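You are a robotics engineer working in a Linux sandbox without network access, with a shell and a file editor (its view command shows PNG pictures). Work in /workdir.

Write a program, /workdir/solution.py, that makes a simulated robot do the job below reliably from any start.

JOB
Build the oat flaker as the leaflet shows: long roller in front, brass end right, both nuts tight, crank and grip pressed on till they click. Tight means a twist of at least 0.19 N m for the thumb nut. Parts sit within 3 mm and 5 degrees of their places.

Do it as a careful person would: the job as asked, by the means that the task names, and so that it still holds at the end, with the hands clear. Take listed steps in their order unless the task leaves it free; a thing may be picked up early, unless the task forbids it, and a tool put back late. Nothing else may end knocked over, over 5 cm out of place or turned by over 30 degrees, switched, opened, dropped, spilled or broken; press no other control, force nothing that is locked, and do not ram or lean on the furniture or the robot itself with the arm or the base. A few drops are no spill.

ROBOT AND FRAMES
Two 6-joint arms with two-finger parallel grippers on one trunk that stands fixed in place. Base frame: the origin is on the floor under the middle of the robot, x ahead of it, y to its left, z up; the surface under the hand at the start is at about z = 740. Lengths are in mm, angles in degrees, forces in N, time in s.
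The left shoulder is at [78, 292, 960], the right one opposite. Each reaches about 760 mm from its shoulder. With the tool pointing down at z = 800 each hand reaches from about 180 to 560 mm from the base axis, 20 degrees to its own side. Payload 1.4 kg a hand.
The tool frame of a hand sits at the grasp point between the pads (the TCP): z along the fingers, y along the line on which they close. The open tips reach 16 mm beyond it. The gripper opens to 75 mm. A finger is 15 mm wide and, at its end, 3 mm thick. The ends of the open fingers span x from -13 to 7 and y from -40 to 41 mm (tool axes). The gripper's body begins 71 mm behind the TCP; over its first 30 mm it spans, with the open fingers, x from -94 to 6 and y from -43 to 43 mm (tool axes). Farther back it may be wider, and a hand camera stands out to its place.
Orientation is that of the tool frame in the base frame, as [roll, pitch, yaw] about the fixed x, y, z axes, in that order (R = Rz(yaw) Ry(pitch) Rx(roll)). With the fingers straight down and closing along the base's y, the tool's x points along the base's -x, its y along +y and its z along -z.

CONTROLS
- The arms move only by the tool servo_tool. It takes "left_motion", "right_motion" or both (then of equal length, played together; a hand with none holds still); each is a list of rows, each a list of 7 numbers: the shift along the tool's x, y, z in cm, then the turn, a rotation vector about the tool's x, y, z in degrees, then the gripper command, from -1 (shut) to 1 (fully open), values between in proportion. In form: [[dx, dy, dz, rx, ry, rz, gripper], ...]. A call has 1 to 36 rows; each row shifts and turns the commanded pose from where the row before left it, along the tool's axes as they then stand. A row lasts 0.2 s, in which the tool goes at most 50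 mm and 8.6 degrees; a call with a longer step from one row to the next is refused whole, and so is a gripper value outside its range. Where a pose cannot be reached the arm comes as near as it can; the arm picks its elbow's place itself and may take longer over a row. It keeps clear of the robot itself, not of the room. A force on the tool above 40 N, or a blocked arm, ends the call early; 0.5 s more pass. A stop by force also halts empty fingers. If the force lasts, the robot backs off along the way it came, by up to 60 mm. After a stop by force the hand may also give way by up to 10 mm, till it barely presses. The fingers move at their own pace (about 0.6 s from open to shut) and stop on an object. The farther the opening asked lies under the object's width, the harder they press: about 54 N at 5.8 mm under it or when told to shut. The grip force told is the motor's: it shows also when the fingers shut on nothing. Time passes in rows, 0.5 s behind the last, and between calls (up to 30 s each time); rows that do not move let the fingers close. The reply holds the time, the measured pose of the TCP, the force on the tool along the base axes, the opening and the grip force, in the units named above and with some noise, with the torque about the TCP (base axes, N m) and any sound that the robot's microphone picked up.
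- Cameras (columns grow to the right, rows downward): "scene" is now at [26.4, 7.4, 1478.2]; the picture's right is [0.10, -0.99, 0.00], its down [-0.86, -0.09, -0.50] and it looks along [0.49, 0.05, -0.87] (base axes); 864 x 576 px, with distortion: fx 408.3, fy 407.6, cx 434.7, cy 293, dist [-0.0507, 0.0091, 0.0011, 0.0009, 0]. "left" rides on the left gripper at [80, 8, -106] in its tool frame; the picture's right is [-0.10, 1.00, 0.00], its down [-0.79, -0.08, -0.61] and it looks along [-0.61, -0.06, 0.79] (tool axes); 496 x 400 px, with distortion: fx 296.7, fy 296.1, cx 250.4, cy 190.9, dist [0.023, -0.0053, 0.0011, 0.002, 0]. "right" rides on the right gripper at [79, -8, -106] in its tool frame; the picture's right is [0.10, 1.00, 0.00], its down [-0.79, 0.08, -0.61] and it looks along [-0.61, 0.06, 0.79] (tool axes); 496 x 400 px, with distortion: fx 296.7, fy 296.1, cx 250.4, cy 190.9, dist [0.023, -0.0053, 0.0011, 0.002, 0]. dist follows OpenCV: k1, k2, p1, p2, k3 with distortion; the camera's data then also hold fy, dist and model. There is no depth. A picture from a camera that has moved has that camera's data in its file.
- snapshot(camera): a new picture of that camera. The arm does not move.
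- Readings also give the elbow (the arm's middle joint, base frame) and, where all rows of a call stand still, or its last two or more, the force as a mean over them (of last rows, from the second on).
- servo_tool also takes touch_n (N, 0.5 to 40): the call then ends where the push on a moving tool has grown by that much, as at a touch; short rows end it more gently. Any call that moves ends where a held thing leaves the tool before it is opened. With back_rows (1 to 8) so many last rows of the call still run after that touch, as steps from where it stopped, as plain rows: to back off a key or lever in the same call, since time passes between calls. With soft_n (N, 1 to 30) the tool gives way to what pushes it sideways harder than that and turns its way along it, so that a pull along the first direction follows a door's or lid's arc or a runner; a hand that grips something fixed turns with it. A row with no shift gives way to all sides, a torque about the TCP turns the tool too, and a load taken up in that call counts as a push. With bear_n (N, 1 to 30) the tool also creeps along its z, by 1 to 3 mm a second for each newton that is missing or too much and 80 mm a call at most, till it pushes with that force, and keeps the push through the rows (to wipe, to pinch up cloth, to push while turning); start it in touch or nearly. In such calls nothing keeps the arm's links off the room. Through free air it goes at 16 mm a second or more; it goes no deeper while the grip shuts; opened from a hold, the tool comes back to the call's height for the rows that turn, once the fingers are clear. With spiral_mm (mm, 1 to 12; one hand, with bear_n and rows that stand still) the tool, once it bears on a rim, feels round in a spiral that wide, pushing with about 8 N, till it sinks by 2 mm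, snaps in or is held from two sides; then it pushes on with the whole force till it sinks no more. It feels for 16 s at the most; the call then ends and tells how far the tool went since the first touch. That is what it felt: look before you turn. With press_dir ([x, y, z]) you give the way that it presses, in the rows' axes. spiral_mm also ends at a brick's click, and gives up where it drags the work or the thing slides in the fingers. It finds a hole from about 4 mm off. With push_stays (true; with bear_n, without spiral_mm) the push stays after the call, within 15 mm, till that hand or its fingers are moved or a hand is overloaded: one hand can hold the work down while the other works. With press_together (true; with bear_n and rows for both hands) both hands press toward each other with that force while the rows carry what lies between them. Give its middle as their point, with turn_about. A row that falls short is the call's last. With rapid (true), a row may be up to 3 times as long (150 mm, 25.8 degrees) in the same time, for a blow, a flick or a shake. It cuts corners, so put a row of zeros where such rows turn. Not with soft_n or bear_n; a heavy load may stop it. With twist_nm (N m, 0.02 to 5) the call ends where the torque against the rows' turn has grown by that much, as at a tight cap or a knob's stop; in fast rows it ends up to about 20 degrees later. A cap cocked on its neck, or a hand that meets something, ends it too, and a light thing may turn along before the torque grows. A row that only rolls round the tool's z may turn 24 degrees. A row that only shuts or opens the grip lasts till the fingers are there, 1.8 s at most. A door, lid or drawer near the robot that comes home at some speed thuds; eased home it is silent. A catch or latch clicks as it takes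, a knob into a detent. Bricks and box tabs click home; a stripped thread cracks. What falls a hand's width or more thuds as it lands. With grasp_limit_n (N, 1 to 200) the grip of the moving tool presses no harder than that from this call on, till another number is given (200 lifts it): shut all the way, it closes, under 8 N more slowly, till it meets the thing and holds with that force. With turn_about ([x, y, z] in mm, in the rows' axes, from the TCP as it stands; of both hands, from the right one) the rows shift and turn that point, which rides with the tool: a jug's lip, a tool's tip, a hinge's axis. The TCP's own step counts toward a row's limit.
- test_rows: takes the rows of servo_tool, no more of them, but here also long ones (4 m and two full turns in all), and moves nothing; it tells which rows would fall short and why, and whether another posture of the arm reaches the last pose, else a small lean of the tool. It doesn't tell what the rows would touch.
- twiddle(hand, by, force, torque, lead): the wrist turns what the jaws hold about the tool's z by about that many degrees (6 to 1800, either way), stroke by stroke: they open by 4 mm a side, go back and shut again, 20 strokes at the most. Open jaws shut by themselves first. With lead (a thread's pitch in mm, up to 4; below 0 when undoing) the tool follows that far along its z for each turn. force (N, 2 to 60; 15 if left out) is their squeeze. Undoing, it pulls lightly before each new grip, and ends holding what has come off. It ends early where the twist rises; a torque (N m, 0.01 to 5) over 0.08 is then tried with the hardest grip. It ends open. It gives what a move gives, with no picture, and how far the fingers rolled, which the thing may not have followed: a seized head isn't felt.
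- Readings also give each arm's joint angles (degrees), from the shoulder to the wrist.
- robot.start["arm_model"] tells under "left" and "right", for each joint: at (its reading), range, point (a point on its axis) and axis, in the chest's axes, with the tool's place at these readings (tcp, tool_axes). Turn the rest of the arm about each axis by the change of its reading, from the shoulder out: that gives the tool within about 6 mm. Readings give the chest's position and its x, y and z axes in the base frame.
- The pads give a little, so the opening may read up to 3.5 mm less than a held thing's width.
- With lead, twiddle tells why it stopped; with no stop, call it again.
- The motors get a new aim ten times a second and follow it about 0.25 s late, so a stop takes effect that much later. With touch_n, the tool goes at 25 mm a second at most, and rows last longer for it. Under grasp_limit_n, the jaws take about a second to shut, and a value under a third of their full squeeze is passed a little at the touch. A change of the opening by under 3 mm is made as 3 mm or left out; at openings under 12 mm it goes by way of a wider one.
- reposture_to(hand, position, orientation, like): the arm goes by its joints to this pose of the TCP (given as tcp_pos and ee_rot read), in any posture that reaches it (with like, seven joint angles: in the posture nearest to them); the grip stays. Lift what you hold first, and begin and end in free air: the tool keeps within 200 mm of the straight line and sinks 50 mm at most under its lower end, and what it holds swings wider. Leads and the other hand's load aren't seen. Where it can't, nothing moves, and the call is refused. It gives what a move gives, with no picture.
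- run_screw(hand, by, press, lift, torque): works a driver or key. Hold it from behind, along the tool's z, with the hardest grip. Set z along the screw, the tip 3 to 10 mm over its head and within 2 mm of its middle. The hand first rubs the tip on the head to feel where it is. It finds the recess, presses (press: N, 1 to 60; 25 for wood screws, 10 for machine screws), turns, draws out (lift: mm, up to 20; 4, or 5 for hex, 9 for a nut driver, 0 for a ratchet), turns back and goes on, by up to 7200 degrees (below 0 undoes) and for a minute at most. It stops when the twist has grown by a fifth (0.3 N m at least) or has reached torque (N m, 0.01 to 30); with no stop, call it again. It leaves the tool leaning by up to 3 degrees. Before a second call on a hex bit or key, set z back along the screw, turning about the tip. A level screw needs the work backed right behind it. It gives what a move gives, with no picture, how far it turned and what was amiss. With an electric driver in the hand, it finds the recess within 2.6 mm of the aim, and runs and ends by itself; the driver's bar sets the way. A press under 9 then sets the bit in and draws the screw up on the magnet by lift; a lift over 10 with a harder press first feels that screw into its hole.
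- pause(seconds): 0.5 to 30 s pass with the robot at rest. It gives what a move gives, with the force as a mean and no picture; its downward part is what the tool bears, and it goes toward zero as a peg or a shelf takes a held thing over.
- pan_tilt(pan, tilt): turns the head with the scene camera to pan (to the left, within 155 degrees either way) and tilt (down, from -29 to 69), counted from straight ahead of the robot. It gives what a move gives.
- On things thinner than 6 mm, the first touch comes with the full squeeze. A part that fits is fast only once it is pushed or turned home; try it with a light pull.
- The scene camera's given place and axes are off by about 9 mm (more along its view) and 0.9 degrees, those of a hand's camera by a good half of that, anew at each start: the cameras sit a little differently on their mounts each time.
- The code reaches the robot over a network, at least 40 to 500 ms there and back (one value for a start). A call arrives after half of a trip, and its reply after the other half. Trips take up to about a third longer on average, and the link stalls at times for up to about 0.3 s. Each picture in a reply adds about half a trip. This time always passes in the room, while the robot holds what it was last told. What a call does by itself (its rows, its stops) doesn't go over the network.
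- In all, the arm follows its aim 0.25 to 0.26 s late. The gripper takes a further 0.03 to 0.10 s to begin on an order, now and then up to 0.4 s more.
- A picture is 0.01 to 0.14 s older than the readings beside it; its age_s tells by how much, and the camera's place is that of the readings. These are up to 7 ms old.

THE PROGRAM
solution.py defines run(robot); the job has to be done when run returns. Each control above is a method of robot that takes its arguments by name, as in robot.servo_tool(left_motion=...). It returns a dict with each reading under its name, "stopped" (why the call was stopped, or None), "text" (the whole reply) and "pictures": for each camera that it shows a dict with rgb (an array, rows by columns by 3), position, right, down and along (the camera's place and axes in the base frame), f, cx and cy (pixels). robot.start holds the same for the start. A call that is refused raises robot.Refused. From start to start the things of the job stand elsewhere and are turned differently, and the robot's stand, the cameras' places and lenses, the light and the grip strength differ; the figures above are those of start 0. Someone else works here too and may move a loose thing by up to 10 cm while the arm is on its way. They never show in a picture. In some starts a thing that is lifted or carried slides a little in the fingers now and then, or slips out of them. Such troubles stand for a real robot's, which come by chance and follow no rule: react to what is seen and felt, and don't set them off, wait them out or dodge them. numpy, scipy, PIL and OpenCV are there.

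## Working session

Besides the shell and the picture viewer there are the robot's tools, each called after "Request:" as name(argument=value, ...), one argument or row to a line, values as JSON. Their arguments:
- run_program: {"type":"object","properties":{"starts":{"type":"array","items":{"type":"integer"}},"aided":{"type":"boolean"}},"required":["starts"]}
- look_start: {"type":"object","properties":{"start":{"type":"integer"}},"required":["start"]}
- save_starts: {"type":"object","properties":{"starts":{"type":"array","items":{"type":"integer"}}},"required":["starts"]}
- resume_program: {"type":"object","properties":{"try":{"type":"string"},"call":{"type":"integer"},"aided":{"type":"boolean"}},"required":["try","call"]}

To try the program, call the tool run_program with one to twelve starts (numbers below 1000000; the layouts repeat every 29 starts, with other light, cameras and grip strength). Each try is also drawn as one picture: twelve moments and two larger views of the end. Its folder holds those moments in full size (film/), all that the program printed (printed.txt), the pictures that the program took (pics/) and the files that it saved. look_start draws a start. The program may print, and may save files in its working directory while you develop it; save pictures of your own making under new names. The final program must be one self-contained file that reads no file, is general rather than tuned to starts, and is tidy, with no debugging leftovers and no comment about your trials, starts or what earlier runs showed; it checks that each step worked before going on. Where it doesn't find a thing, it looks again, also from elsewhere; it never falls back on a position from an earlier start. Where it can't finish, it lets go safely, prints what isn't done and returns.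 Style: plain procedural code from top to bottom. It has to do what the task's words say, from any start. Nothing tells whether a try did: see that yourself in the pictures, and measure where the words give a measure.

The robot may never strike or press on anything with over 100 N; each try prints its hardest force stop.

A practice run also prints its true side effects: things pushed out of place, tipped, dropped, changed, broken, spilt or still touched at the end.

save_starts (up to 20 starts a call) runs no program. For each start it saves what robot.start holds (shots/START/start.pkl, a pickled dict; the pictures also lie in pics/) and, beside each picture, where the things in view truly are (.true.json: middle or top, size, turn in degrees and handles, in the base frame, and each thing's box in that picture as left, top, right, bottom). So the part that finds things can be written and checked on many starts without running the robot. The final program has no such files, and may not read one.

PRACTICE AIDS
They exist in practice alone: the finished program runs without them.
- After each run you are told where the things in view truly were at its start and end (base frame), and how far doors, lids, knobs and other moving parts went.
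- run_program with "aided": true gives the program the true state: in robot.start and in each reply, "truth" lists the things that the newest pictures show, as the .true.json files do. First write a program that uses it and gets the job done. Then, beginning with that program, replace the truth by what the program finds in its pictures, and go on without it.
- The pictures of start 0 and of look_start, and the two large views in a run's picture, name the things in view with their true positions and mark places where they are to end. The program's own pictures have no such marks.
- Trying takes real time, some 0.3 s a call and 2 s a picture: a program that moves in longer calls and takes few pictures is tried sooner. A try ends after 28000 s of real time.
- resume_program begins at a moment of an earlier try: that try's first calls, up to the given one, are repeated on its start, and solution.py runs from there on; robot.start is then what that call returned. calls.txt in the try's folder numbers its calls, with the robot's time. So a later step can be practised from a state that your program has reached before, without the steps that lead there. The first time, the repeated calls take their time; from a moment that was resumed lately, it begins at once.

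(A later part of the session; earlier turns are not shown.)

```bash
cd /workdir && cat src/g_move.py src/h_plan.py
```

```text
# ------------------------------------------------------------------ moving

class Mishap(Exception):
    """A step did not go as meant and has to be tried again."""


PLATFORM = hull_of([box((-100, 160), 420, (700, 862)), *[rod(2, (60, 300 * s), 55, (862, 1010), n=12) for s in BOTH]], 15.0)
PARKED = {hand: shift(220, 520 * SIDE[hand], 1010) @ turn(2, 40 * SIDE[hand]) @ DOWN for hand in HANDS}
OTHER = dict(left="right", right="left")
LOW_POINTS = {hand: np.vstack([PALM["points"][:8] + (0, 0, 4), apply(MOUNT[hand], LENS["points"]) + (5, 0, 0)]) for hand in HANDS}
dice = np.random.default_rng(0)


def reading_in(reply, hand):
    roll, pitch, yaw = reply[hand + "_ee_rot"]
    return shift(*reply[hand + "_tcp_pos"]) @ turn(2, yaw) @ turn(1, pitch) @ turn(0, roll)


def note_sound(reply):
    belief["clicked"] |= any(word in str(reply.get("heard")) for word in ("snap", "click"))


def note_reply(reply):
    for hand, arm in arms.items():
        note_reading(hand, reading_in(reply, hand))
        arm.update(width=reply[hand + "_grip_width"], force=np.array(reply[hand + "_ft_force"]), torque=np.array(reply[hand + "_torque"]))
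    note_sound(reply)


def slack(hand, T):
    """How many degrees the tightest joint has to spare with the tool truly at T; below zero T is out of reach."""
    error, foot = arms[hand]["error"], shoulder(hand)
    q = joints_for(hand, foot @ inv(twist(error[15:21])) @ inv(foot) @ T) - np.degrees(error[:6])
    return np.minimum(q - JOINT_LOW, JOINT_HIGH - q).min(-1)


def bounded(items):
    """Shapes with their poses, berths and bounding boxes."""
    points = [apply(T, shape["points"]) for shape, T, _ in items]
    return dict(items=items, low=np.array([P.min(0) for P in points]), high=np.array([P.max(0) for P in points]))


def load_of(hand, T):
    name = arms[hand]["holds"]
    return [(PARTS[things[name]["kind"]], T @ things[name]["local"], 0.0)] if name else []


def surroundings(hand, skip=(), idle=None, span=0.0):
    """All that a hand must keep clear of. `idle` is where the other hand will be, and `span` the width of what it will hold there."""
    other = OTHER[hand]
    T, span = (where(other), arms[other]["span"]) if idle is None else (idle, span)
    items = [(PARTS[thing["kind"]], where(name), 12.0 if thing["kind"] == "leaflet" else 0.0) for name, thing in things.items()
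             if thing["kind"] and thing["found"] and name not in skip and thing["parent"] != hand]
    arm = [(shape, U, 2 + 1.5 * berth if span else 12 + berth) for shape, U, berth in robot_shapes(other, T, span or 75)]
    return bounded(items + [(PLATFORM, EYE, 0.0)] + arm)


def room(shapes, world, most, floor=TABLE):
    """The least distance from the shapes to the world and the table, as far as it is under `most`."""
    for shape, T, berth in shapes:
        P = apply(T, shape["points"])
        low, high = P.min(0), P.max(0)
        most = min(most, low[2] - floor - berth)
        for k in np.flatnonzero(((world["low"] < high + most + berth + 22) & (world["high"] > low - most - berth - 22)).all(1)):
            other, U, more = world["items"][k]
            if (world["low"][k] < high + most + berth + more).all() and (world["high"][k] > low - most - berth - more).all():
                most = min(most, clearance(other, U, shape, T, most + berth + more + 0.01) - berth - more)
        if most < -1:
            break
    return most


def play(robot, paths, **options):
    """Sends each hand through its list of aims, one a row, with the opening that is set for it."""
    count = max(len(path) for path in paths.values())
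    for first in range(0, count, 36):
        rows = {}
        for hand, path in paths.items():
            arm, rows[hand + "_motion"] = arms[hand], []
            for k in range(first, min(first + 36, count)):
                aim = path[min(k, len(path) - 1)]
                step = untwist(inv(arm["aim"]) @ aim)
                rows[hand + "_motion"].append([*map(float, step[:3] / 10), *map(float, np.degrees(step[3:])), float(arm["opening"] / 37.5 - 1)])
                arm["aim"] = arm["aim"] @ twist(step)
        reply = robot.servo_tool(**rows, **options)
        note_reply(reply)
        lost = [hand for hand, arm in arms.items() if arm["holds"] and (
            arm["width"] < 0.3 * arm["span"] - 0.5 or "(%s hand): the held thing left" % hand in (reply["stopped"] or ""))]
        if lost or reply["stopped"] or "out of reach" in reply["text"]:
            for hand in paths:
                arms[hand]["aim"] = arms[hand]["reading"]
            for hand in lost:
                lose(arms[hand]["holds"])
                arms[hand].update(holds=None, span=0.0)
            raise Mishap(reply["stopped"] or ("a part slipped out" if lost else "a pose was out of reach"))
    return reply


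def lose(name):
    """Notes that a part is no longer where it was believed to be, and may lie on any side."""
    lay(name, where(name))
    things[name].update(found=False, fell=True)


def line(A, B, step, degrees=7.0):
    """Poses along the straight way from A to B, with shorter steps toward the end."""
    distance, angle = gap(A, B)
    n = int(max(distance / step, angle / degrees) * 1.3) + 1
    return [blend(A, B, 1 - (1 - (k + 1) / n) ** 1.3) for k in range(n)]


def joint_aim(hand, goal):
    """The joint angles to aim at, so that the tool truly comes to the goal."""
    return joints_for(hand, reading_for(hand, goal)) + arms[hand]["trail"]


def note_trail(hand, share=1.0):
    """Notes by how much the joints of a hand trail their aims: all of it in free air, a share of it where it might touch something."""
    arm = arms[hand]
    arm["trail"] = arm["trail"] + share * (joints_for(hand, arm["aim"]) - joints_for(hand, arm["reading"]) - arm["trail"])
    if share == 1:
        arm["free"] = arm["trail"]


def play_joints(robot, rows, **options):
    """Sends each hand through its rows of joint angles."""
    paths = {hand: [arms[hand]["aim"]] for hand in rows}
    for row in zip(*rows.values()):
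        goals = {hand: chain(hand, q)[-1] for hand, q in zip(rows, row)}
        count = 1 + int(max(max(np.divide(gap(paths[hand][-1], T), (45, 8.3))) for hand, T in goals.items()))
        for hand, T in goals.items():
            paths[hand] += [blend(paths[hand][-1], T, (k + 1) / count) for k in range(count)]
    return play(robot, {hand: path[1:] for hand, path in paths.items()}, **options)


def glide(robot, hand, goal, step=12.0, shake=False):
    """Moves the tool straight to a goal. A fading shake at the end frees the joints of their friction."""
    rows = [joint_aim(hand, T) for T in line(where(hand), goal, step)]
    if shake:
        rows = rows[:-1] + [rows[-1] + size * FRICTION for size in np.repeat([1.6, -1.35, 1.1, -0.8, 0.5], 2)] + rows[-1:]
    play_joints(robot, {hand: rows})


def settle(robot, hand, goal, mm=1.2, degrees=0.8, tries=2):
    """Brings the tool closely to a goal in free air."""
    arm = arms[hand]
    for _ in range(tries):
        glide(robot, hand, goal, 9, True)
        distance, angle = gap(where(hand), goal)
        if gap(chain(hand, joints_for(hand, arm["reading"]) + arm["free"])[-1], arm["aim"])[0] > 15:
            arm["trail"] = arm["free"]
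            relax(robot, hand)
            raise Mishap("the %s hand met something" % hand)
        note_trail(hand, 0.95 if distance > 2 else 0.6)
        if distance < mm and angle < degrees:
            return


def lead_for(hand, T, point, force, torque=0.0):
    """By how much the aims of the soft joints have to lead for the tool at T to bear on a point with a force (N) and torque (N mm)."""
    frames = chain(hand, joints_for(hand, T))
    return np.array([F[:3, axis] @ (np.cross(point - F[:3, 3], force) + torque) for F, axis in zip(frames, JOINT_AXES)]) / STIFFNESS


def bearing_on(hand, T, point, force, torque=0.0):
    """The joint angles to aim at, so that the tool stays at T while it bears on a point."""
    return joint_aim(hand, T) + lead_for(hand, T, point, force, torque)


def relax(robot, *hands):
    """Lets hands stop pushing."""
    play_joints(robot, {hand: np.linspace(joints_for(hand, arms[hand]["aim"]), joint_aim(hand, where(hand)), 4)[1:] for hand in hands})


def set_opening(robot, hand, opening, squeeze=200):
    arms[hand]["opening"] = min(opening, 75.0)
    play(robot, {hand: [arms[hand]["aim"]] * 3}, grasp_limit_n=squeeze)


def route(hand, goal, width, berth):
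    """Joint angles to pass through on a way to the goal that keeps a berth from all things, or None."""
    world, start = surroundings(hand), where(hand)

    def shapes(T):
        return load_of(hand, T) + robot_shapes(hand, T, width)

    ends = [(T, room(shapes(T), world, berth + 2)) for T in (start, goal)]

    def free(a, b):
        n = int(np.abs(b - a) @ (0.4, 0.4, 0.3, 0.2, 0.2, 0.15) / 1.2) + 1
        for k in sorted(range(1, n + 1), key=lambda k: -(k & -k)):
            T = chain(hand, a + (b - a) * k / n)[-1]
            need = min(berth, *[least - 1.5 + berth / 120 * np.dot(gap(T, end), (1, 1.5)) for end, least in ends])
            if room(shapes(T), world, need) < need:
                return False
        return True

    def raised(q, by, nod):
        return np.clip(q + (0, -by, 0, by * nod, 0, 0), JOINT_LOW, JOINT_HIGH)

    a, b = joints_for(hand, start), joints_for(hand, goal)
    if free(a, b):
        return [a, b]
    trees = [[[a]], [[b]]]
    lifts = [(by, nod) for by in (10, 20, 32) for nod in (1, 0)]
    for n in range(300):
        own, far = trees[n % 2], trees[1 - n % 2]
        if n < 2 * len(lifts):
            path = own[0]
            q = raised(path[-1], *lifts[n // 2])
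        else:
            path = own[dice.integers(len(own))]
            q = raised(path[-1] + dice.normal(size=6) * (12, 8, 14, 16, 16, 25) * dice.uniform(0.2, 1.5), dice.uniform(0, 15), dice.uniform())
        if free(path[-1], q):
            own.append(path + [q])
            for other in sorted(far, key=lambda other: np.abs(other[-1] - q).sum() - 30 * (len(other) > 1))[:2]:
                if free(q, other[-1]):
                    whole = own[-1] + other[::-1]
                    return whole[::-1] if n % 2 else whole
    return None


def travel(robot, hand, goal, opening=None):
    """Moves a hand round all that is in its way, and sets its opening meanwhile."""
    arm = arms[hand]
    width = arm["span"] if arm["holds"] else max(arm["width"], opening or 0)
    corners = route(hand, goal, width, 18.0) or route(hand, goal, width, 10.0) or route(hand, goal, width, 5.0)
    if not corners:
        raise Mishap("no free way for the %s hand" % hand)
    if opening is not None:
        arm["opening"] = min(opening, 75.0)
    if gap(arm["aim"], arm["reading"])[0] > 5:
        arm["aim"] = arm["reading"]
    corners = [joints_for(hand, arm["aim"])] + [joints_for(hand, reading_for(hand, chain(hand, q)[-1])) for q in corners[1:]]
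    path, fastest = [arm["aim"]], 30.0 if arm["holds"] else 45.0
    for a, b in zip(corners, corners[1:]):
        poses = [chain(hand, q)[-1] for q in np.linspace(a, b, 2 + int(np.abs(b - a).max() / 0.6))]
        for T, after in zip(poses[1:], poses[2:]):
            distance, angle = gap(path[-1], after)
            if distance > min(fastest, 10 + 0.6 * min(gap(T, end)[0] for end in (poses[0], poses[-1]))) or angle > 8:
                path.append(T)
        path.append(poses[-1])
    arm["exit"] = None
    play(robot, {hand: path[1:] + path[-1:]})
    arm["exit"] = goal
    note_trail(hand)


def park(robot, hand, opening=None):
    if gap(where(hand), PARKED[hand])[0] > 30:
        travel(robot, hand, PARKED[hand], opening)


# ------------------------------------------------------------------ choosing how to hold a part

PAD_POINTS = (((-5, 0), 0.0), ((-1.5, 7), 0.2), ((0.5, 13), 0.7), ((4.3, 13.4), 1.1), ((-3.3, 13.4), 1.1))
STANDOFF = 45.0


def grasps_of(shape):
    """All ways to pinch a part: the tool's pose in the part's frame, the width, and how poor a hold it is."""
    if "grasps" not in shape:
        rows = []
        for centre, axis, width, fault in shape["pinches"]:
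            across = np.cross(axis, X if abs(axis[0]) < 0.7 else Y)
            across = -Z if abs(axis[2]) < 0.01 else across
            lever = shape["centre"] - centre
            poor = fault + 0.008 * np.linalg.norm(lever) + 0.012 * abs(np.cross(lever, Z) @ axis)
            for side in BOTH:
                for angle in range(0, 360, 15):
                    for (x, z), shallow in PAD_POINTS:
                        rows.append((frame(centre, side * axis, across) @ turn(1, angle) @ shift(-x, 0, -z), width, poor + shallow, fault))
        shape["grasps"] = dict(zip(("pose", "width", "cost", "fault"), map(np.array, zip(*rows))), fits={})
    return shape["grasps"]


def openings_for(width):
    return [min(75.0, max(width + more, 13.0)) for more in (16, 10, 6)]


def self_fit(shape, g):
    """The openings with which the hand is clear of the part itself in this grasp."""
    grasps = grasps_of(shape)
    if g not in grasps["fits"]:
        world, T = bounded([(shape, EYE, 0.0)]), grasps["pose"][g]
        body = [(PALM, T, 3.0), (LENS, T @ MOUNT["left"], 12.0)]
        good = room(body, world, 1.0, -1e6) >= 1 and all(
            room(finger_shapes(T, grasps["width"][g] + more), world, need, -1e6) >= need for more, need in ((3, 0.5), (6, 2.0)))
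        grasps["fits"][g] = [width for width in openings_for(grasps["width"][g])
                             if good and room(finger_shapes(T, width), world, 1.2, -1e6) >= 1.2]
    return grasps["fits"][g]


def pose_cost(hand, T, width, ways=()):
    """How awkward tool poses are for a hand, with these shifts of them; infinite if out of reach or in the table."""
    spare = slack(hand, T)
    for way in ways:
        spare = np.minimum(spare, slack(hand, shift(*way) @ T) + 1)
    tips = T[..., 2, 3] + 16 * T[..., 2, 2] + np.minimum(-5 * T[..., 2, 0], 6.3 * T[..., 2, 0]) - np.abs(T[..., 2, 1]) * (width / 2 + 6)
    body = T[..., 2, 3] + (T[..., 2, :3] @ LOW_POINTS[hand].T).min(-1)
    gaze = T[..., 2, :3] @ MOUNT[hand][:3, 2]
    cost = 3.0 / (1 + np.maximum(spare, 0) / 4) + 0.5 * (1 + T[..., 2, 2]) + 0.05 * np.maximum(TABLE + 25 - body, 0) + 2 * np.maximum(gaze + 0.3, 0)
    return np.where((spare > 0.5) & (tips > TABLE + 0.8) & (body > TABLE + 3) & (T[..., 2, 2] < 0.1), cost, np.inf)


def access(hand, T, openings, world):
    """An opening and a straight way out from the tool pose T, past all things, or None."""
    up = Z - T[2, 1] * T[:3, 1]
    for opening in openings:
        if room(robot_shapes(hand, T, opening), world, 0.7) < 0.7:
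            continue
        for way in (-T[:3, 2], up - T[:3, 2], up):
            way = way * STANDOFF / (np.linalg.norm(way) + 1e-9)
            if slack(hand, shift(*way) @ T) > 0 and all(
                    room(robot_shapes(hand, shift(*way * share) @ T, opening), world, need) >= need
                    for share, need in ((1.0, 5.0), (0.2, 0.7), (0.45, 0.7), (0.7, 1.5))):
                return opening, way
    return None


def stance(name, pose, out=25 * Z, fine=False, likes=None):
    """The costs of all grasps on a part at a pose that it leaves or reaches along `out`, by hand, like pose and grasp."""
    shape = PARTS[things[name]["kind"]]
    grasps, likes = grasps_of(shape), shape["alike"] if likes is None else likes
    T = (pose @ likes)[:, None] @ grasps["pose"]
    cost = np.array([pose_cost(hand, T, grasps["width"], (out,)) for hand in HANDS])
    if fine:
        cost[:, :, grasps["fault"] >= ROUGH] = np.inf
    worlds = [surroundings(hand, (name,), PARKED[OTHER[hand]]) for hand in HANDS]
    return dict(shape=shape, pose=pose, likes=likes, out=out, tools=T, cost=cost, worlds=worlds, known={})


def checked_hold(at, h, g):
    """The cheapest way for a hand to take a grasp without touching anything else, or None."""
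    if (h, g) not in at["known"]:
        at["known"][h, g] = None
        shape, hand, openings = at["shape"], HANDS[h], self_fit(at["shape"], g)
        for v in np.argsort(at["cost"][h, :, g])[:8] if openings else ():
            if not np.isfinite(at["cost"][h, v, g]):
                break
            T, width, pose = at["tools"][v, g], grasps_of(shape)["width"][g], at["pose"] @ at["likes"][v]
            cramped = 4 - room(finger_shapes(T, width - 1), at["worlds"][h], 4.0, TABLE - 2)
            found = cramped < 2.5 and access(hand, T, openings, bounded(at["worlds"][h]["items"] + [(shape, pose, 0.0)]))
            shares = np.linspace(0, 1, 2 + int(np.linalg.norm(at["out"]) / 25))[1:]
            if found and all(room(robot_shapes(hand, shift(*at["out"] * share) @ T, width), at["worlds"][h], 0.7) >= 0.7 for share in shares):
                cost = at["cost"][h, v, g] + 0.06 * (width + 16 - found[0]) + 0.5 * cramped
                at["known"][h, g] = dict(hand=hand, g=g, like=at["likes"][v], opening=found[0], way=found[1], cost=cost, pose=pose)
                break
    return at["known"][h, g]


def ranked(cost, most):
    order = np.argsort(cost, axis=None)[:most]
    return [np.unravel_index(k, cost.shape) for k in order[np.isfinite(cost.ravel()[order])]]


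def common_grasp(start, end):
    """The best grasp that is good both where a part is and where it goes."""
    own = grasps_of(start["shape"])["cost"]
    cost = start["cost"].min(1) + end["cost"].min(1) + own
    best, least = None, np.inf
    for h, g in ranked(cost, 900):
        if cost[h, g] >= least - 0.1:
            break
        holds = checked_hold(end, h, g) and (checked_hold(start, h, g), checked_hold(end, h, g))
        if holds and holds[0] and holds[0]["cost"] + holds[1]["cost"] + own[g] < least:
            best, least = holds, holds[0]["cost"] + holds[1]["cost"] + own[g]
    return best


def varied_holds(at, most=60):
    """Good holds on a part, for each direction from which a hand can come a deep one and a shallow one."""
    grasps, found = grasps_of(at["shape"]), {}
    for h, g in ranked(at["cost"].min(1) + grasps["cost"], 1200):
        key = (h, g % len(PAD_POINTS) < 2, *np.round(grasps["pose"][g, :3, 1:3].ravel(), 2))
        if key not in found and len(found) < most and checked_hold(at, h, g):
            found[key] = checked_hold(at, h, g)
    return list(found.values())


def hold_costs(shape, poses, holds):
    """For each pose of a part, the cost of the best of these holds there."""
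    grasps, best = grasps_of(shape), np.full(len(poses), np.inf)
    for hold in holds:
        T = poses[:, None] @ (shape["alike"] @ grasps["pose"][hold["g"]])
        cost = pose_cost(hold["hand"], T, grasps["width"][hold["g"]], (25 * Z,)).min(1)
        best = np.minimum(best, cost + hold["cost"] + grasps["cost"][hold["g"]])
    return best


def only(at, holds):
    """A stance limited to the grasps of these holds."""
    cost = np.full_like(at["cost"], np.inf)
    for hold in holds:
        h = HANDS.index(hold["hand"])
        cost[h, :, hold["g"]] = at["cost"][h, :, hold["g"]] + hold["cost"]
    return cost


def spare_poses(name):
    """Poses in which a part could be put down, clear of all else and of the room that is kept for the work, and how crowded each is."""
    shape = PARTS[things[name]["kind"]]
    spots = np.array([(x, y, TABLE) for x in range(260, 640, 12) for y in range(-560, 620, 12)], float)
    apart = 25 - (spots[:, :2] @ belief["bench"][:, :2].T + belief["bench"][:, 2]).max(1) * 2
    for other, T in known_shapes(name) + belief["reserved"]:
        P = apply(inv(T), spots + (0, 0, 10))
        apart = np.minimum(apart, np.linalg.norm(P - np.clip(P, other["low"], other["high"]), axis=1) - 0.12 * other["high"][2])
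    apart -= min(shape["radius"], np.linalg.norm(shape["points"] - shape["centre"], axis=1).max())
    far = np.hypot(spots[:, 0] - 60, np.abs(spots[:, 1]) - 300)
    crowding, kept = 0.03 * np.maximum(40 - apart, 0) + 0.004 * np.maximum(far - 400, 0) + 0.02 * np.maximum(290 - far, 0), []
    for k in np.argsort(crowding):
        if len(kept) < 70 and apart[k] > -0.25 * shape["radius"] and all(np.linalg.norm(spots[k] - spots[j]) > 28 + apart[k] / 2 for j in kept):
            kept.append(k)
    rests = shape["rests"][1:] if things[name]["kind"] in ("long", "short") else shape["rests"]
    rows = [(shift(*spots[k]) @ turn(2, yaw) @ rest, crowding[k] + 0.7 * max(r + 1 - shape["usual"], 0))
            for r, rest in enumerate(rests) for k in kept for yaw in range(0, 360 // len(shape["twins"]), 30)]
    return np.reshape([row[0] for row in rows], (-1, 4, 4)), np.array([row[1] for row in rows])


def is_free(name, pose):
    return all(clearance(PARTS[things[name]["kind"]], pose, other, T, 14.0) >= 14 for other, T in known_shapes(name) + belief["reserved"])


def leaning(shape, poses, axis, angle):
    """Poses of a part that is tipped about one of its own axes, so little that it falls back when let go. Others lie in the table."""
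    tipped = [poses @ shift(*shape["centre"]) @ turn(axis, share * angle) @ shift(*-shape["centre"]) for share in (1, 1.3)]
    low, lower = ((T[:, 2, :3] @ shape["points"].T).min(1) + T[:, 2, 3] for T in tipped)
    tipped[0][:, 2, 3] += np.where(lower < low - 0.05, TABLE + 1 - low, -500)
    return tipped[0]


def stopover(name, start, finals, turn_over):
    """A grasp and a spare pose for a part: one from which it can be taken into a final hold, or one on another side.

    Where the hand cannot tilt far enough to set it down flat, it is let go leaning."""
    shape, firsts = start["shape"], varied_holds(start, 90)
    poses, cost = spare_poses(name)
    cost += 0.002 * np.linalg.norm(poses[:, :3, 3] - start["pose"][:3, 3], axis=1)
    if finals:
        cost += hold_costs(shape, poses, finals)
    if turn_over:
        cost[((shape["alike"][:, :3, :3] @ start["pose"][2, :3]) @ poses[:, 2, :3].T).max(0) > 0.9] = np.inf
    poses, cost = poses[np.isfinite(cost)], cost[np.isfinite(cost)]
    for puts in [poses] + [leaning(shape, poses, axis, 20 * side) for axis in range(3) for side in BOTH if finals or turn_over]:
        for k, in ranked(hold_costs(shape, puts, firsts) + cost, 40):
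            there = is_free(name, poses[k]) and stance(name, puts[k])
            holds = there and common_grasp(start, dict(there, cost=only(there, firsts)))
            there = holds and stance(name, poses[k])
            if holds and (not finals or varied_holds(dict(there, cost=only(there, finals)), 1)):
                return holds[0], dict(holds[1], lands=poses[k] @ holds[1]["like"])
    return None


def meeting(name, start, finals):
    """A way to pass a part from hand to hand into one of the final holds.

    Returns the giver's holds where the part lies and in the air, and the taker's holds in the air and at the end."""
    shape = start["shape"]
    grasps, world = grasps_of(shape), surroundings("left", (name,), PARKED["right"])
    spots = dice.uniform((290, -220, 830), (460, 260, 1080), (12000, 3))
    apart = np.linalg.norm(spots[:, None] - np.clip(spots[:, None], world["low"], world["high"]), axis=2).min(1)
    poses = np.array([frame(spot, np.cross(way, other), way) @ shift(*-shape["centre"])
                      for spot, (way, other) in zip(spots, dice.normal(size=(len(spots), 2, 3)))])[apart > 45 + shape["radius"]]
    costs, pairs = {}, []
    for first, final in itertools.product(varied_holds(start), finals):
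        if first["hand"] != final["hand"] and grasps["fault"][first["g"]] < LOOSE:
            A = grasps["pose"][first["g"]]
            pairs += [(sum(hold["cost"] + grasps["cost"][hold["g"]] for hold in (first, final)) + facing, first, final, v)
                      for v, facing in enumerate((shape["alike"] @ grasps["pose"][final["g"]])[:, :3, 2] @ A[:3, 2]) if facing < 0.3]
    for _, first, final, v in sorted(pairs, key=lambda pair: pair[0])[:1500]:
        holds, likes = (first, final), (EYE, shape["alike"][v])
        tools = [like @ grasps["pose"][hold["g"]] for hold, like in zip(holds, likes)]
        widths = [grasps["width"][hold["g"]] for hold in holds]
        if room(finger_shapes(tools[0], widths[0]), bounded(finger_shapes(tools[1], widths[1])), 5, -1e6) < 5:
            continue
        keys = [(hold["hand"], hold["g"], k * v) for k, hold in enumerate(holds)]
        for key, T, width in zip(keys, tools, widths):
            if key not in costs:
                costs[key] = pose_cost(key[0], poses @ T, width)
        for k, in ranked(costs[keys[0]] + costs[keys[1]] + 0.004 * poses[:, 2, 3], 3):
            aloft = []
            for hold, like, T, other, width in zip(holds, likes, tools, tools[::-1], widths[::-1]):
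                there = bounded(surroundings(hold["hand"], (name,), poses[k] @ other, width)["items"] + [(shape, poses[k], 0.0)])
                found = access(hold["hand"], poses[k] @ T, self_fit(shape, hold["g"])[:2], there)
                if not found:
                    break
                aloft.append(dict(hold, opening=found[0], way=found[1], pose=poses[k] @ like))
            if len(aloft) == 2:
                return first, *aloft, final
    return None
```

```bash
cd /workdir && cat src/e_vision.py; cat dev/ov.py /tmp/sl.py /tmp/dk.py; cat dev/build.py
```

```text
# ------------------------------------------------------------------ matching shapes to pictures

def camera_place(picture):
    u, _, v = np.linalg.svd(np.array([picture["right"], picture["down"], picture["along"]]).T)
    T = shift(*picture["position"])
    T[:3, :3] = u @ v
    return T


def pixels(view, Q):
    z = np.maximum(Q[..., 2], 1.0)
    x, y = Q[..., 0] / z, Q[..., 1] / z
    k1, k2, p1, p2 = view["dist"][:4]
    r = np.minimum(x * x + y * y, 2.5)
    gain = 1 + k1 * r + k2 * r * r
    return np.stack([view["f"] * (x * gain + 2 * p1 * x * y + p2 * (r + 2 * x * x)) + view["cx"],
                     view["fy"] * (y * gain + p1 * (r + 2 * y * y) + 2 * p2 * x * y) + view["cy"]], -1)


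def hidden(shape, T, Q):
    """Which points Q, in the camera's frame, lie behind the shape at pose T."""
    out = np.zeros(len(Q), bool)
    middle = apply(T, shape["mid"])
    share = np.clip(Q @ middle / (Q * Q).sum(1), 0, 1)
    near = np.linalg.norm(Q * share[:, None] - middle, axis=1) < shape["radius"]
    if near.any():
        planes = shape["planes"]
        ahead = planes[:, :, :3] @ (T[:3, :3].T @ T[:3, 3]) - planes[:, :, 3] - 0.2
        pace = planes[:, :, :3] @ (Q[near] @ T[:3, :3]).T
        share = ahead[:, :, None] / np.where(np.abs(pace) < 1e-9, 1e-9, pace)
        enters = np.where(pace <= -1e-9, share, 0).max(1)
        leaves = np.where(pace > -1e-9, share, 1).min(1)
        out[near] = (np.maximum(enters, 0) < np.minimum(leaves, 1)).any(0)
    return out


def in_sight(view, Q, chosen, covers):
    """Of the chosen points, those that are in the picture and not covered."""
    uv = pixels(view, Q)
    height, width = view["rgb"].shape[:2]
    chosen = np.flatnonzero(chosen & (Q[:, 2] > 20) & (uv > 2).all(1) & (uv < (width - 3, height - 3)).all(1))
    for shape, T in covers:
        if len(chosen):
            chosen = chosen[~hidden(shape, T, Q[chosen])]
    return chosen, uv[chosen]


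def seen_edges(view, shape, T, covers):
    """The edge points of a shape that show: index, pixel, normal in the picture and length in pixels."""
    edge, R = shape["edge"], T[:3, :3]
    Q = apply(T, edge[:, :3])
    outline = (edge[:, 6:9] @ R.T * Q).sum(1) * (edge[:, 9:12] @ R.T * Q).sum(1) < 0
    index, uv = in_sight(view, Q, outline | (edge[:, 12] == 0), [(shape, T), *covers])
    along = (pixels(view, Q[index] + 0.1 * edge[index, 3:6] @ R.T) - uv) * 10
    scale = np.linalg.norm(along, axis=1) + 1e-9
    return index, uv, along[:, ::-1] * (-1, 1) / scale[:, None], scale * edge[index, 13]


def seen_skin(view, shape, T, covers):
    """The face points of a shape that show: index, pixel and area in pixels."""
    Q = apply(T, shape["skin"])
    facing = -(shape["normals"] @ T[:3, :3].T * Q).sum(1)
    index, uv = in_sight(view, Q, facing > 0, [(shape, T), *covers])
    return index, uv, shape["patch"] * view["f"] ** 2 * facing[index] / Q[index, 2] ** 3


def edge_slope(view, T, P, normal):
    """How far edge points move along their normals in the picture when the shape is twisted."""
    Q = apply(T, P)
    pull = normal * (view["f"], view["fy"]) / Q[:, 2:]
    pull = np.c_[pull, -(pull * Q[:, :2]).sum(1) / Q[:, 2]] @ T[:3, :3]
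    return np.c_[pull, np.cross(P, pull)]


def edge_peaks(view, uv, normal, reach):
    """Places and strengths of the steps in brightness or colour along each normal."""
    s = np.arange(-reach - 1, reach + 1.01, 0.5)
    line = 0
    for aside in (-1.2, 0, 1.2):
        at = (uv[:, None] + s[:, None] * normal[:, None] + aside * (normal[:, ::-1] * (1, -1))[:, None]).astype(np.float32)
        line = line + cv2.remap(view["tone"], at[..., 0], at[..., 1], cv2.INTER_LINEAR, borderMode=cv2.BORDER_REPLICATE) / 3
    line = np.exp(line)
    step = np.linalg.norm(line[:, 2:] - line[:, :-2], axis=2)
    before, here, after = step[:, :-2], step[:, 1:-1], step[:, 2:]
    peak = (here > before) & (here >= after)
    contrast = (here / line[:, 2:-2].mean(2)) ** 2
    return (s[2:-2] + 0.25 * peak * (before - after) / np.minimum(before - 2 * here + after, -1e-6),
            peak * contrast / (contrast + 0.06 ** 2))


def fit_edges(view, shape, T, expected, doubt, covers, widths=(3, 2, 1)):
    """Draws a shape onto the edges of the picture, held near its expected pose by the covariance `doubt`."""
    hold = np.linalg.inv(doubt + np.diag(spread(0.1, 0.05) ** 2))
    for width in widths:
        index, uv, normal, length = seen_edges(view, shape, T, covers)
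        if length.sum() < 25:
            return dict(pose=T, quality=0.0, length=0.0)
        place, strength = edge_peaks(view, uv, normal, int(2.5 * width + 1))
        P, share, rows = shape["edge"][index, :3], np.minimum(length / 6, 1), np.arange(len(index))
        for narrow in (width, 0.8 * width, 0.65 * width):
            miss = place - ((pixels(view, apply(T, P)) - uv) * normal).sum(1)[:, None]
            match = strength * np.exp(-0.5 * (miss / narrow) ** 2)
            miss, match = miss[rows, match.argmax(1)], match.max(1)
            slope = edge_slope(view, T, P, normal)
            weight = match * share / max(narrow, 0.7) ** 2
            info, pull = slope.T @ (slope * weight[:, None]), slope.T @ (weight * miss)
            step = np.linalg.solve(info + hold, pull - hold @ untwist(inv(expected) @ T))
            T = T @ twist(step)
    off = untwist(inv(expected) @ T)
    return dict(pose=T, quality=match @ share / share.sum(), length=length.sum(), info=info,
                pull=pull - info @ step + info @ off, strain=off @ hold @ off)


def edge_map(view, blur):
    """Edge strength for each of 12 directions of the normal, flattened."""
    if ("edges", blur) not in view:
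        gx, gy = (cv2.Sobel(view["tone"], cv2.CV_32F, k, 1 - k, scale=1 / 8) for k in (1, 0))
        xx, yy, xy = (gx * gx).sum(2), (gy * gy).sum(2), (gx * gy).sum(2)
        layers = []
        for a in np.arange(12) * np.pi / 12:
            power = np.maximum(np.cos(a) ** 2 * xx + np.sin(a) ** 2 * yy + np.sin(2 * a) * xy, 0)
            layer = np.sqrt(power) / (np.sqrt(power) + 0.08) * (power / (xx + yy + 1e-9)) ** 4
            layer = cv2.dilate(layer.astype(np.float32), np.ones((2 * int(blur) - 1,) * 2, np.uint8))
            layers.append(cv2.GaussianBlur(layer, (0, 0), 0.8 * blur))
        view["edges", blur] = np.array(layers)
    return view["edges", blur]


def thinned(weights, most):
    return np.searchsorted(np.cumsum(weights), (np.arange(most) + 0.5) / most * weights.sum())


def direction(normal):
    return np.round(np.arctan2(normal[:, 1], normal[:, 0]) * 12 / np.pi).astype(int) % 12


def look_up(maps, layer, uv):
    at = np.round(uv).astype(int)
    return maps[layer, np.clip(at[..., 1], 0, maps.shape[1] - 1), np.clip(at[..., 0], 0, maps.shape[2] - 1)]


def guesses(view, shape, T, doubt, covers, count=4):
    """The poses within the doubt about T whose edges match the picture best."""
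    index, uv, normal, length = seen_edges(view, shape, T, covers)
    if length.sum() < 25:
        return []
    few = thinned(length, 120)
    P, normal = shape["edge"][index[few], :3], normal[few]
    root = np.linalg.cholesky(doubt + np.diag(spread(0.01, 0.01) ** 2))
    _, sizes, ways = np.linalg.svd(edge_slope(view, T, P, normal) @ root / np.sqrt(len(P)), full_matrices=False)
    if sizes[0] < 0.8:
        return [T]
    pitch = 1.5
    while np.prod(2 * np.floor(3.2 * sizes / pitch) + 1) > 30000:
        pitch *= 1.15
    grid = np.array(list(itertools.product(*[np.arange(-int(3.2 * s / pitch), int(3.2 * s / pitch) + 1) * pitch / s for s in sizes])))
    grid = grid[(grid ** 2).sum(1) < 14]
    steps = grid @ ways @ root.T
    turned = np.cross(steps[:, None, 3:], P)
    Q = apply(T, P + steps[:, None, :3] + turned + np.cross(steps[:, None, 3:], turned) / 2)
    score = look_up(edge_map(view, 1 if pitch < 2.5 else 2 if pitch < 5 else 3), direction(normal), pixels(view, Q)).mean(1)
    score -= 0.002 * (grid ** 2).sum(1)
    found = []
    while len(found) < count and score.max() > 0:
        best = score.argmax()
        found.append(T @ twist(steps[best]))
        score[np.linalg.norm((grid - grid[best]) * sizes, axis=1) < 2 * pitch] = 0
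    return found


def match_shape(view, shape, T, doubt, covers):
    fits = [fit_edges(view, shape, start, T, doubt, covers) for start in guesses(view, shape, T, doubt, covers)]
    return max(fits, key=lambda fit: fit["quality"] - 0.003 * fit.get("strain", 0), default=dict(quality=0.0, length=0.0))


def take_fit(fit, slope):
    """Feeds a fit into the filter; `slope` belongs to the pose that the fit was held to."""
    sizes, ways = np.linalg.eigh(fit["info"])
    root = (ways * np.sqrt(np.maximum(sizes, 1e-9))).T
    noise = 2 * np.eye(6) + root @ np.diag(spread(0.15, 0.1) ** 2) @ root.T
    learn(root @ slope, np.linalg.solve(root.T, fit["pull"]), noise)


FINGER_OUTLINE = np.array([[4.43, 24.97, -60.0], [8.61, 23.29, -55.11], [7.74, 6.65, -12.86], [6.55, 2.5, 15.94],
                           [5.79, -0.03, 15.97], [-4.84, -0.03, 15.98], [-18.23, -0.11, 0.09],
                           [-36.24, 1.11, -19.99], [-54.53, 2.05, -41.99]])


def finger_edges(width):
    rows = []
    for side in (-1, 1):
        line = FINGER_OUTLINE * (1, side, 1) + (0, side * width / 2, 0)
        for a, b, n in zip(line, line[1:], (3, 14, 10, 2, 4, 5, 6, 6)):
            rows += [[*(a + (b - a) * (k + 0.5) / n), *(b - a) / np.linalg.norm(b - a), *[0] * 7, 3] for k in range(n)]
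    return dict(edge=np.array(rows), mid=np.zeros(3), radius=0)


def find_mount(view, hand, width):
    """The place of a hand's camera, from the outline of the fingers in its picture."""
    fit = match_shape(view, finger_edges(width), inv(MOUNT[hand]), np.diag(spread((4, 4, 6), 0.3) ** 2), [])
    return inv(fit["pose"]) if fit["quality"] > 0.45 else None


FINGER_SHADES = {side: hull_of([solid([(x, side * y, z) for z, back, front, thick in cut for x in (back, front) for y in (-0.6, thick)])
                                for cut in (((17, -5.5, 7.3, 3.5), (-13, -31, 8.7, 7.7)),
                                            ((-13, -31, 8.7, 7.7), (-55, -68, 9.5, 24.5), (-66, -94, 9.5, 26)))]) for side in (1, -1)}
RAIL_SHADE = hull_of([box((-20, 9.5), (-38, 27), (-80, -62))])
PALM_SHADE = hull_of([box((-94, -2), 48, (-110, -70))])


def own_shades(hand, width):
    """What a hand hides from its own camera, in the tool's frame."""
    rail = shift(y=width / 2) if hand == "left" else shift(y=11 - width / 2)
    return [(FINGER_SHADES[1], shift(y=width / 2)), (FINGER_SHADES[-1], shift(y=-width / 2)), (RAIL_SHADE, rail), (PALM_SHADE, EYE)]


def new_view(picture):
    return dict(picture, tone=cv2.GaussianBlur(np.log(picture["rgb"].astype(np.float32) + 30), (0, 0), 0.6))
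# ov.py RUN cols size call[:focus[:pad]] ... -> /tmp/m.png  (overlay of the belief after each look)
exec(open('/workdir/dev/base.py').read())
def records(f):
    out=[]
    with open(f,'rb') as h:
        while True:
            try: out.append(pickle.load(h))
            except Exception: return out
def picture_of(run,rec):
    fs=sorted((x for x in glob.glob('/workdir/runs/%s/pics/*.png'%run) if not os.path.basename(x).startswith('000')),key=lambda x:int(os.path.basename(x).split('_')[0]))
    calls=[int(l.split()[0]) for l in open('/workdir/runs/%s/calls.txt'%run) if 'snapshot' in l]
    f=fs[rec["snap"]-1]
    assert rec['rides'] in f,f
    return new_view(dict(rec['lens'],rgb=cv2.imread(f)[:,:,::-1].copy()))
if __name__=='__main__':
    run=sys.argv[1]; R={r['call']:r for r in records('/workdir/runs/%s/looks.pkl'%run)}; ims=[]
    for a in sys.argv[4:]:
        a=a.split(':'); r=R[min(R,key=lambda c:abs(c-int(a[0])))]; v=picture_of(run,r); h=r['rides']
        cov=[(s,inv(r['mount'])@U) for s,U in own_shades(h,r['width'][h])] if h!='scene' else []
        items=[(PARTS[k],T) for n,(k,T,p) in r['things'].items()] if 'raw' not in a else []
        im=draw(v,items,3,cov,pad=None)
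        if len(a)>1 and a[1] not in('','raw'):
            k,T,_=r['things'][a[1].replace('_',' ')]; c=pixels(v,apply(T,PARTS[k]['mid']))*3; half=int(a[2])*3 if len(a)>2 else 300
            if h!='scene': c=np.array(im.shape[1::-1])-c
            im=cv2.copyMakeBorder(im,1500,1500,1500,1500,cv2.BORDER_CONSTANT)[int(c[1])+1500-half:int(c[1])+1500+half,int(c[0])+1500-half:int(c[0])+1500+half].copy()
        cv2.putText(im,str(r['call']),(5,im.shape[0]//14),0,im.shape[0]/450,(255,0,255),2); ims.append(im)
    sheet(ims,int(sys.argv[2]),int(sys.argv[3]))
src=open('/workdir/dev/ov.py').read(); exec(src[:src.index("if __name__")])
ims=[]
for run,call,name in (('022_start42',307,'bearing 4'),('022_start36',113,None),('022_start42',309,'bearing 4')):
    R={r['call']:r for r in records('/workdir/runs/%s/looks.pkl'%run)}; r=R[min(R,key=lambda c:abs(c-call))]; v=picture_of(run,r); h=r['rides']
    name=name or [n for n,t in r['things'].items() if t[2]==h][0]
    k,T,_=r['things'][name]; shape=PARTS[k]
    cov=[(s,inv(r['mount'])@U) for s,U in own_shades(h,r['width'][h])]
    axes=inv(r['mount']@T)
    for sd in (IN_HAND,6*IN_HAND,SLID):
        t0=time.time(); doubt=adjoint(axes)@np.diag((sd**2+spread(.5,.3)**2))@adjoint(axes).T
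        f=match_shape(v,shape,T,doubt,cov)
        print(run,call,name,'q%.2f s%.0f'%(f['quality'],f['strain']),tw(r['mount']@f['pose']@inv(r['mount']@T)),'%.1fs'%(time.time()-t0))
    ims.append(draw(v,[(shape,f['pose'])],3,cov,pad=None))
sheet(ims,3,520)
src=open('/workdir/dev/ov.py').read(); exec(src[:src.index("if __name__")])
run='023_start65'
R={r['call']:r for r in records('/workdir/runs/%s/looks.pkl'%run)}
ims=[]
for call in (485,487,490,493,497,526):
    r=R[call]; v=picture_of(run,r); h=r['rides']
    B=r['things']['base'][1]; shape=PARTS['deck']
    cov=[(s,inv(r['mount'])@U) for s,U in own_shades(h,r['width'][h])]+[(PARTS[k],T) for n,(k,T,p) in r['things'].items() if n!='deck']
    best=None
    for z,sd in ((142,spread(4,4)),(142,spread(8,6)),(142,spread(12,8))):
        t0=time.time(); T=B@shift(z=z); doubt=np.diag(sd**2)
        f=match_shape(v,shape,T,doubt,cov)
        fs=[fit_edges(v,shape,s,T,doubt,cov,(8,5,3,2,1)) for s in guesses(v,shape,T,doubt,cov,12)]
        g=max(fs,key=lambda f:f['quality']-0.003*f.get('strain',0))
        print(call,z,sd[0],'q%.2f s%.0f'%(f['quality'],f['strain']),tw(inv(B)@f['pose']),'| wide q%.2f'%g['quality'],tw(inv(B)@g['pose']),'%.1fs'%(time.time()-t0))
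    ims.append(draw(v,[(shape,g['pose'])],3,cov,pad=None))
sheet(ims,3,480)
# build.py final | build.py dev [last] | build.py resume RUN FIRST [last] ; env AFTER=file defines AFTER(robot)
import sys,glob,os,pickle,zlib,base64
code=''.join(open(f).read() for f in sorted(glob.glob('/workdir/src/[a-y]_*.py')))
if sys.argv[1]!='final':
    state,first,last=None,0,99
    if sys.argv[1]=='resume':
        tag=sys.argv[3]; raw=open('/workdir/runs/%s/state_%s.pkl'%(sys.argv[2],tag if not tag.isdigit() else '%02d'%int(tag)),'rb').read(); state=base64.b85encode(zlib.compress(raw)); first=int(tag) if tag.isdigit() else 0
        print('resume at call',pickle.loads(raw)['calls']); last=int(sys.argv[4]) if len(sys.argv)>4 else 99
    elif len(sys.argv)>2: last=int(sys.argv[2])
    code+=('\nSTATE=%r\nFIRST,LAST=%d,%d\nAFTER=None\nMOST='+os.environ.get('MOST','6')+'\nEXTRA_TRACE=%r\nEXTRA_LEAF=%r\n')%(state,first,last,open('/workdir/dev/trace.txt').readline().split(),open('/workdir/dev/trace.txt').readlines()[1].split())+open('/workdir/dev/wrap.py').read()
    if os.environ.get('AFTER'): code+=open(os.environ['AFTER']).read()
compile(code,'solution.py','exec'); open('/workdir/solution.py','w').write(code)
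```

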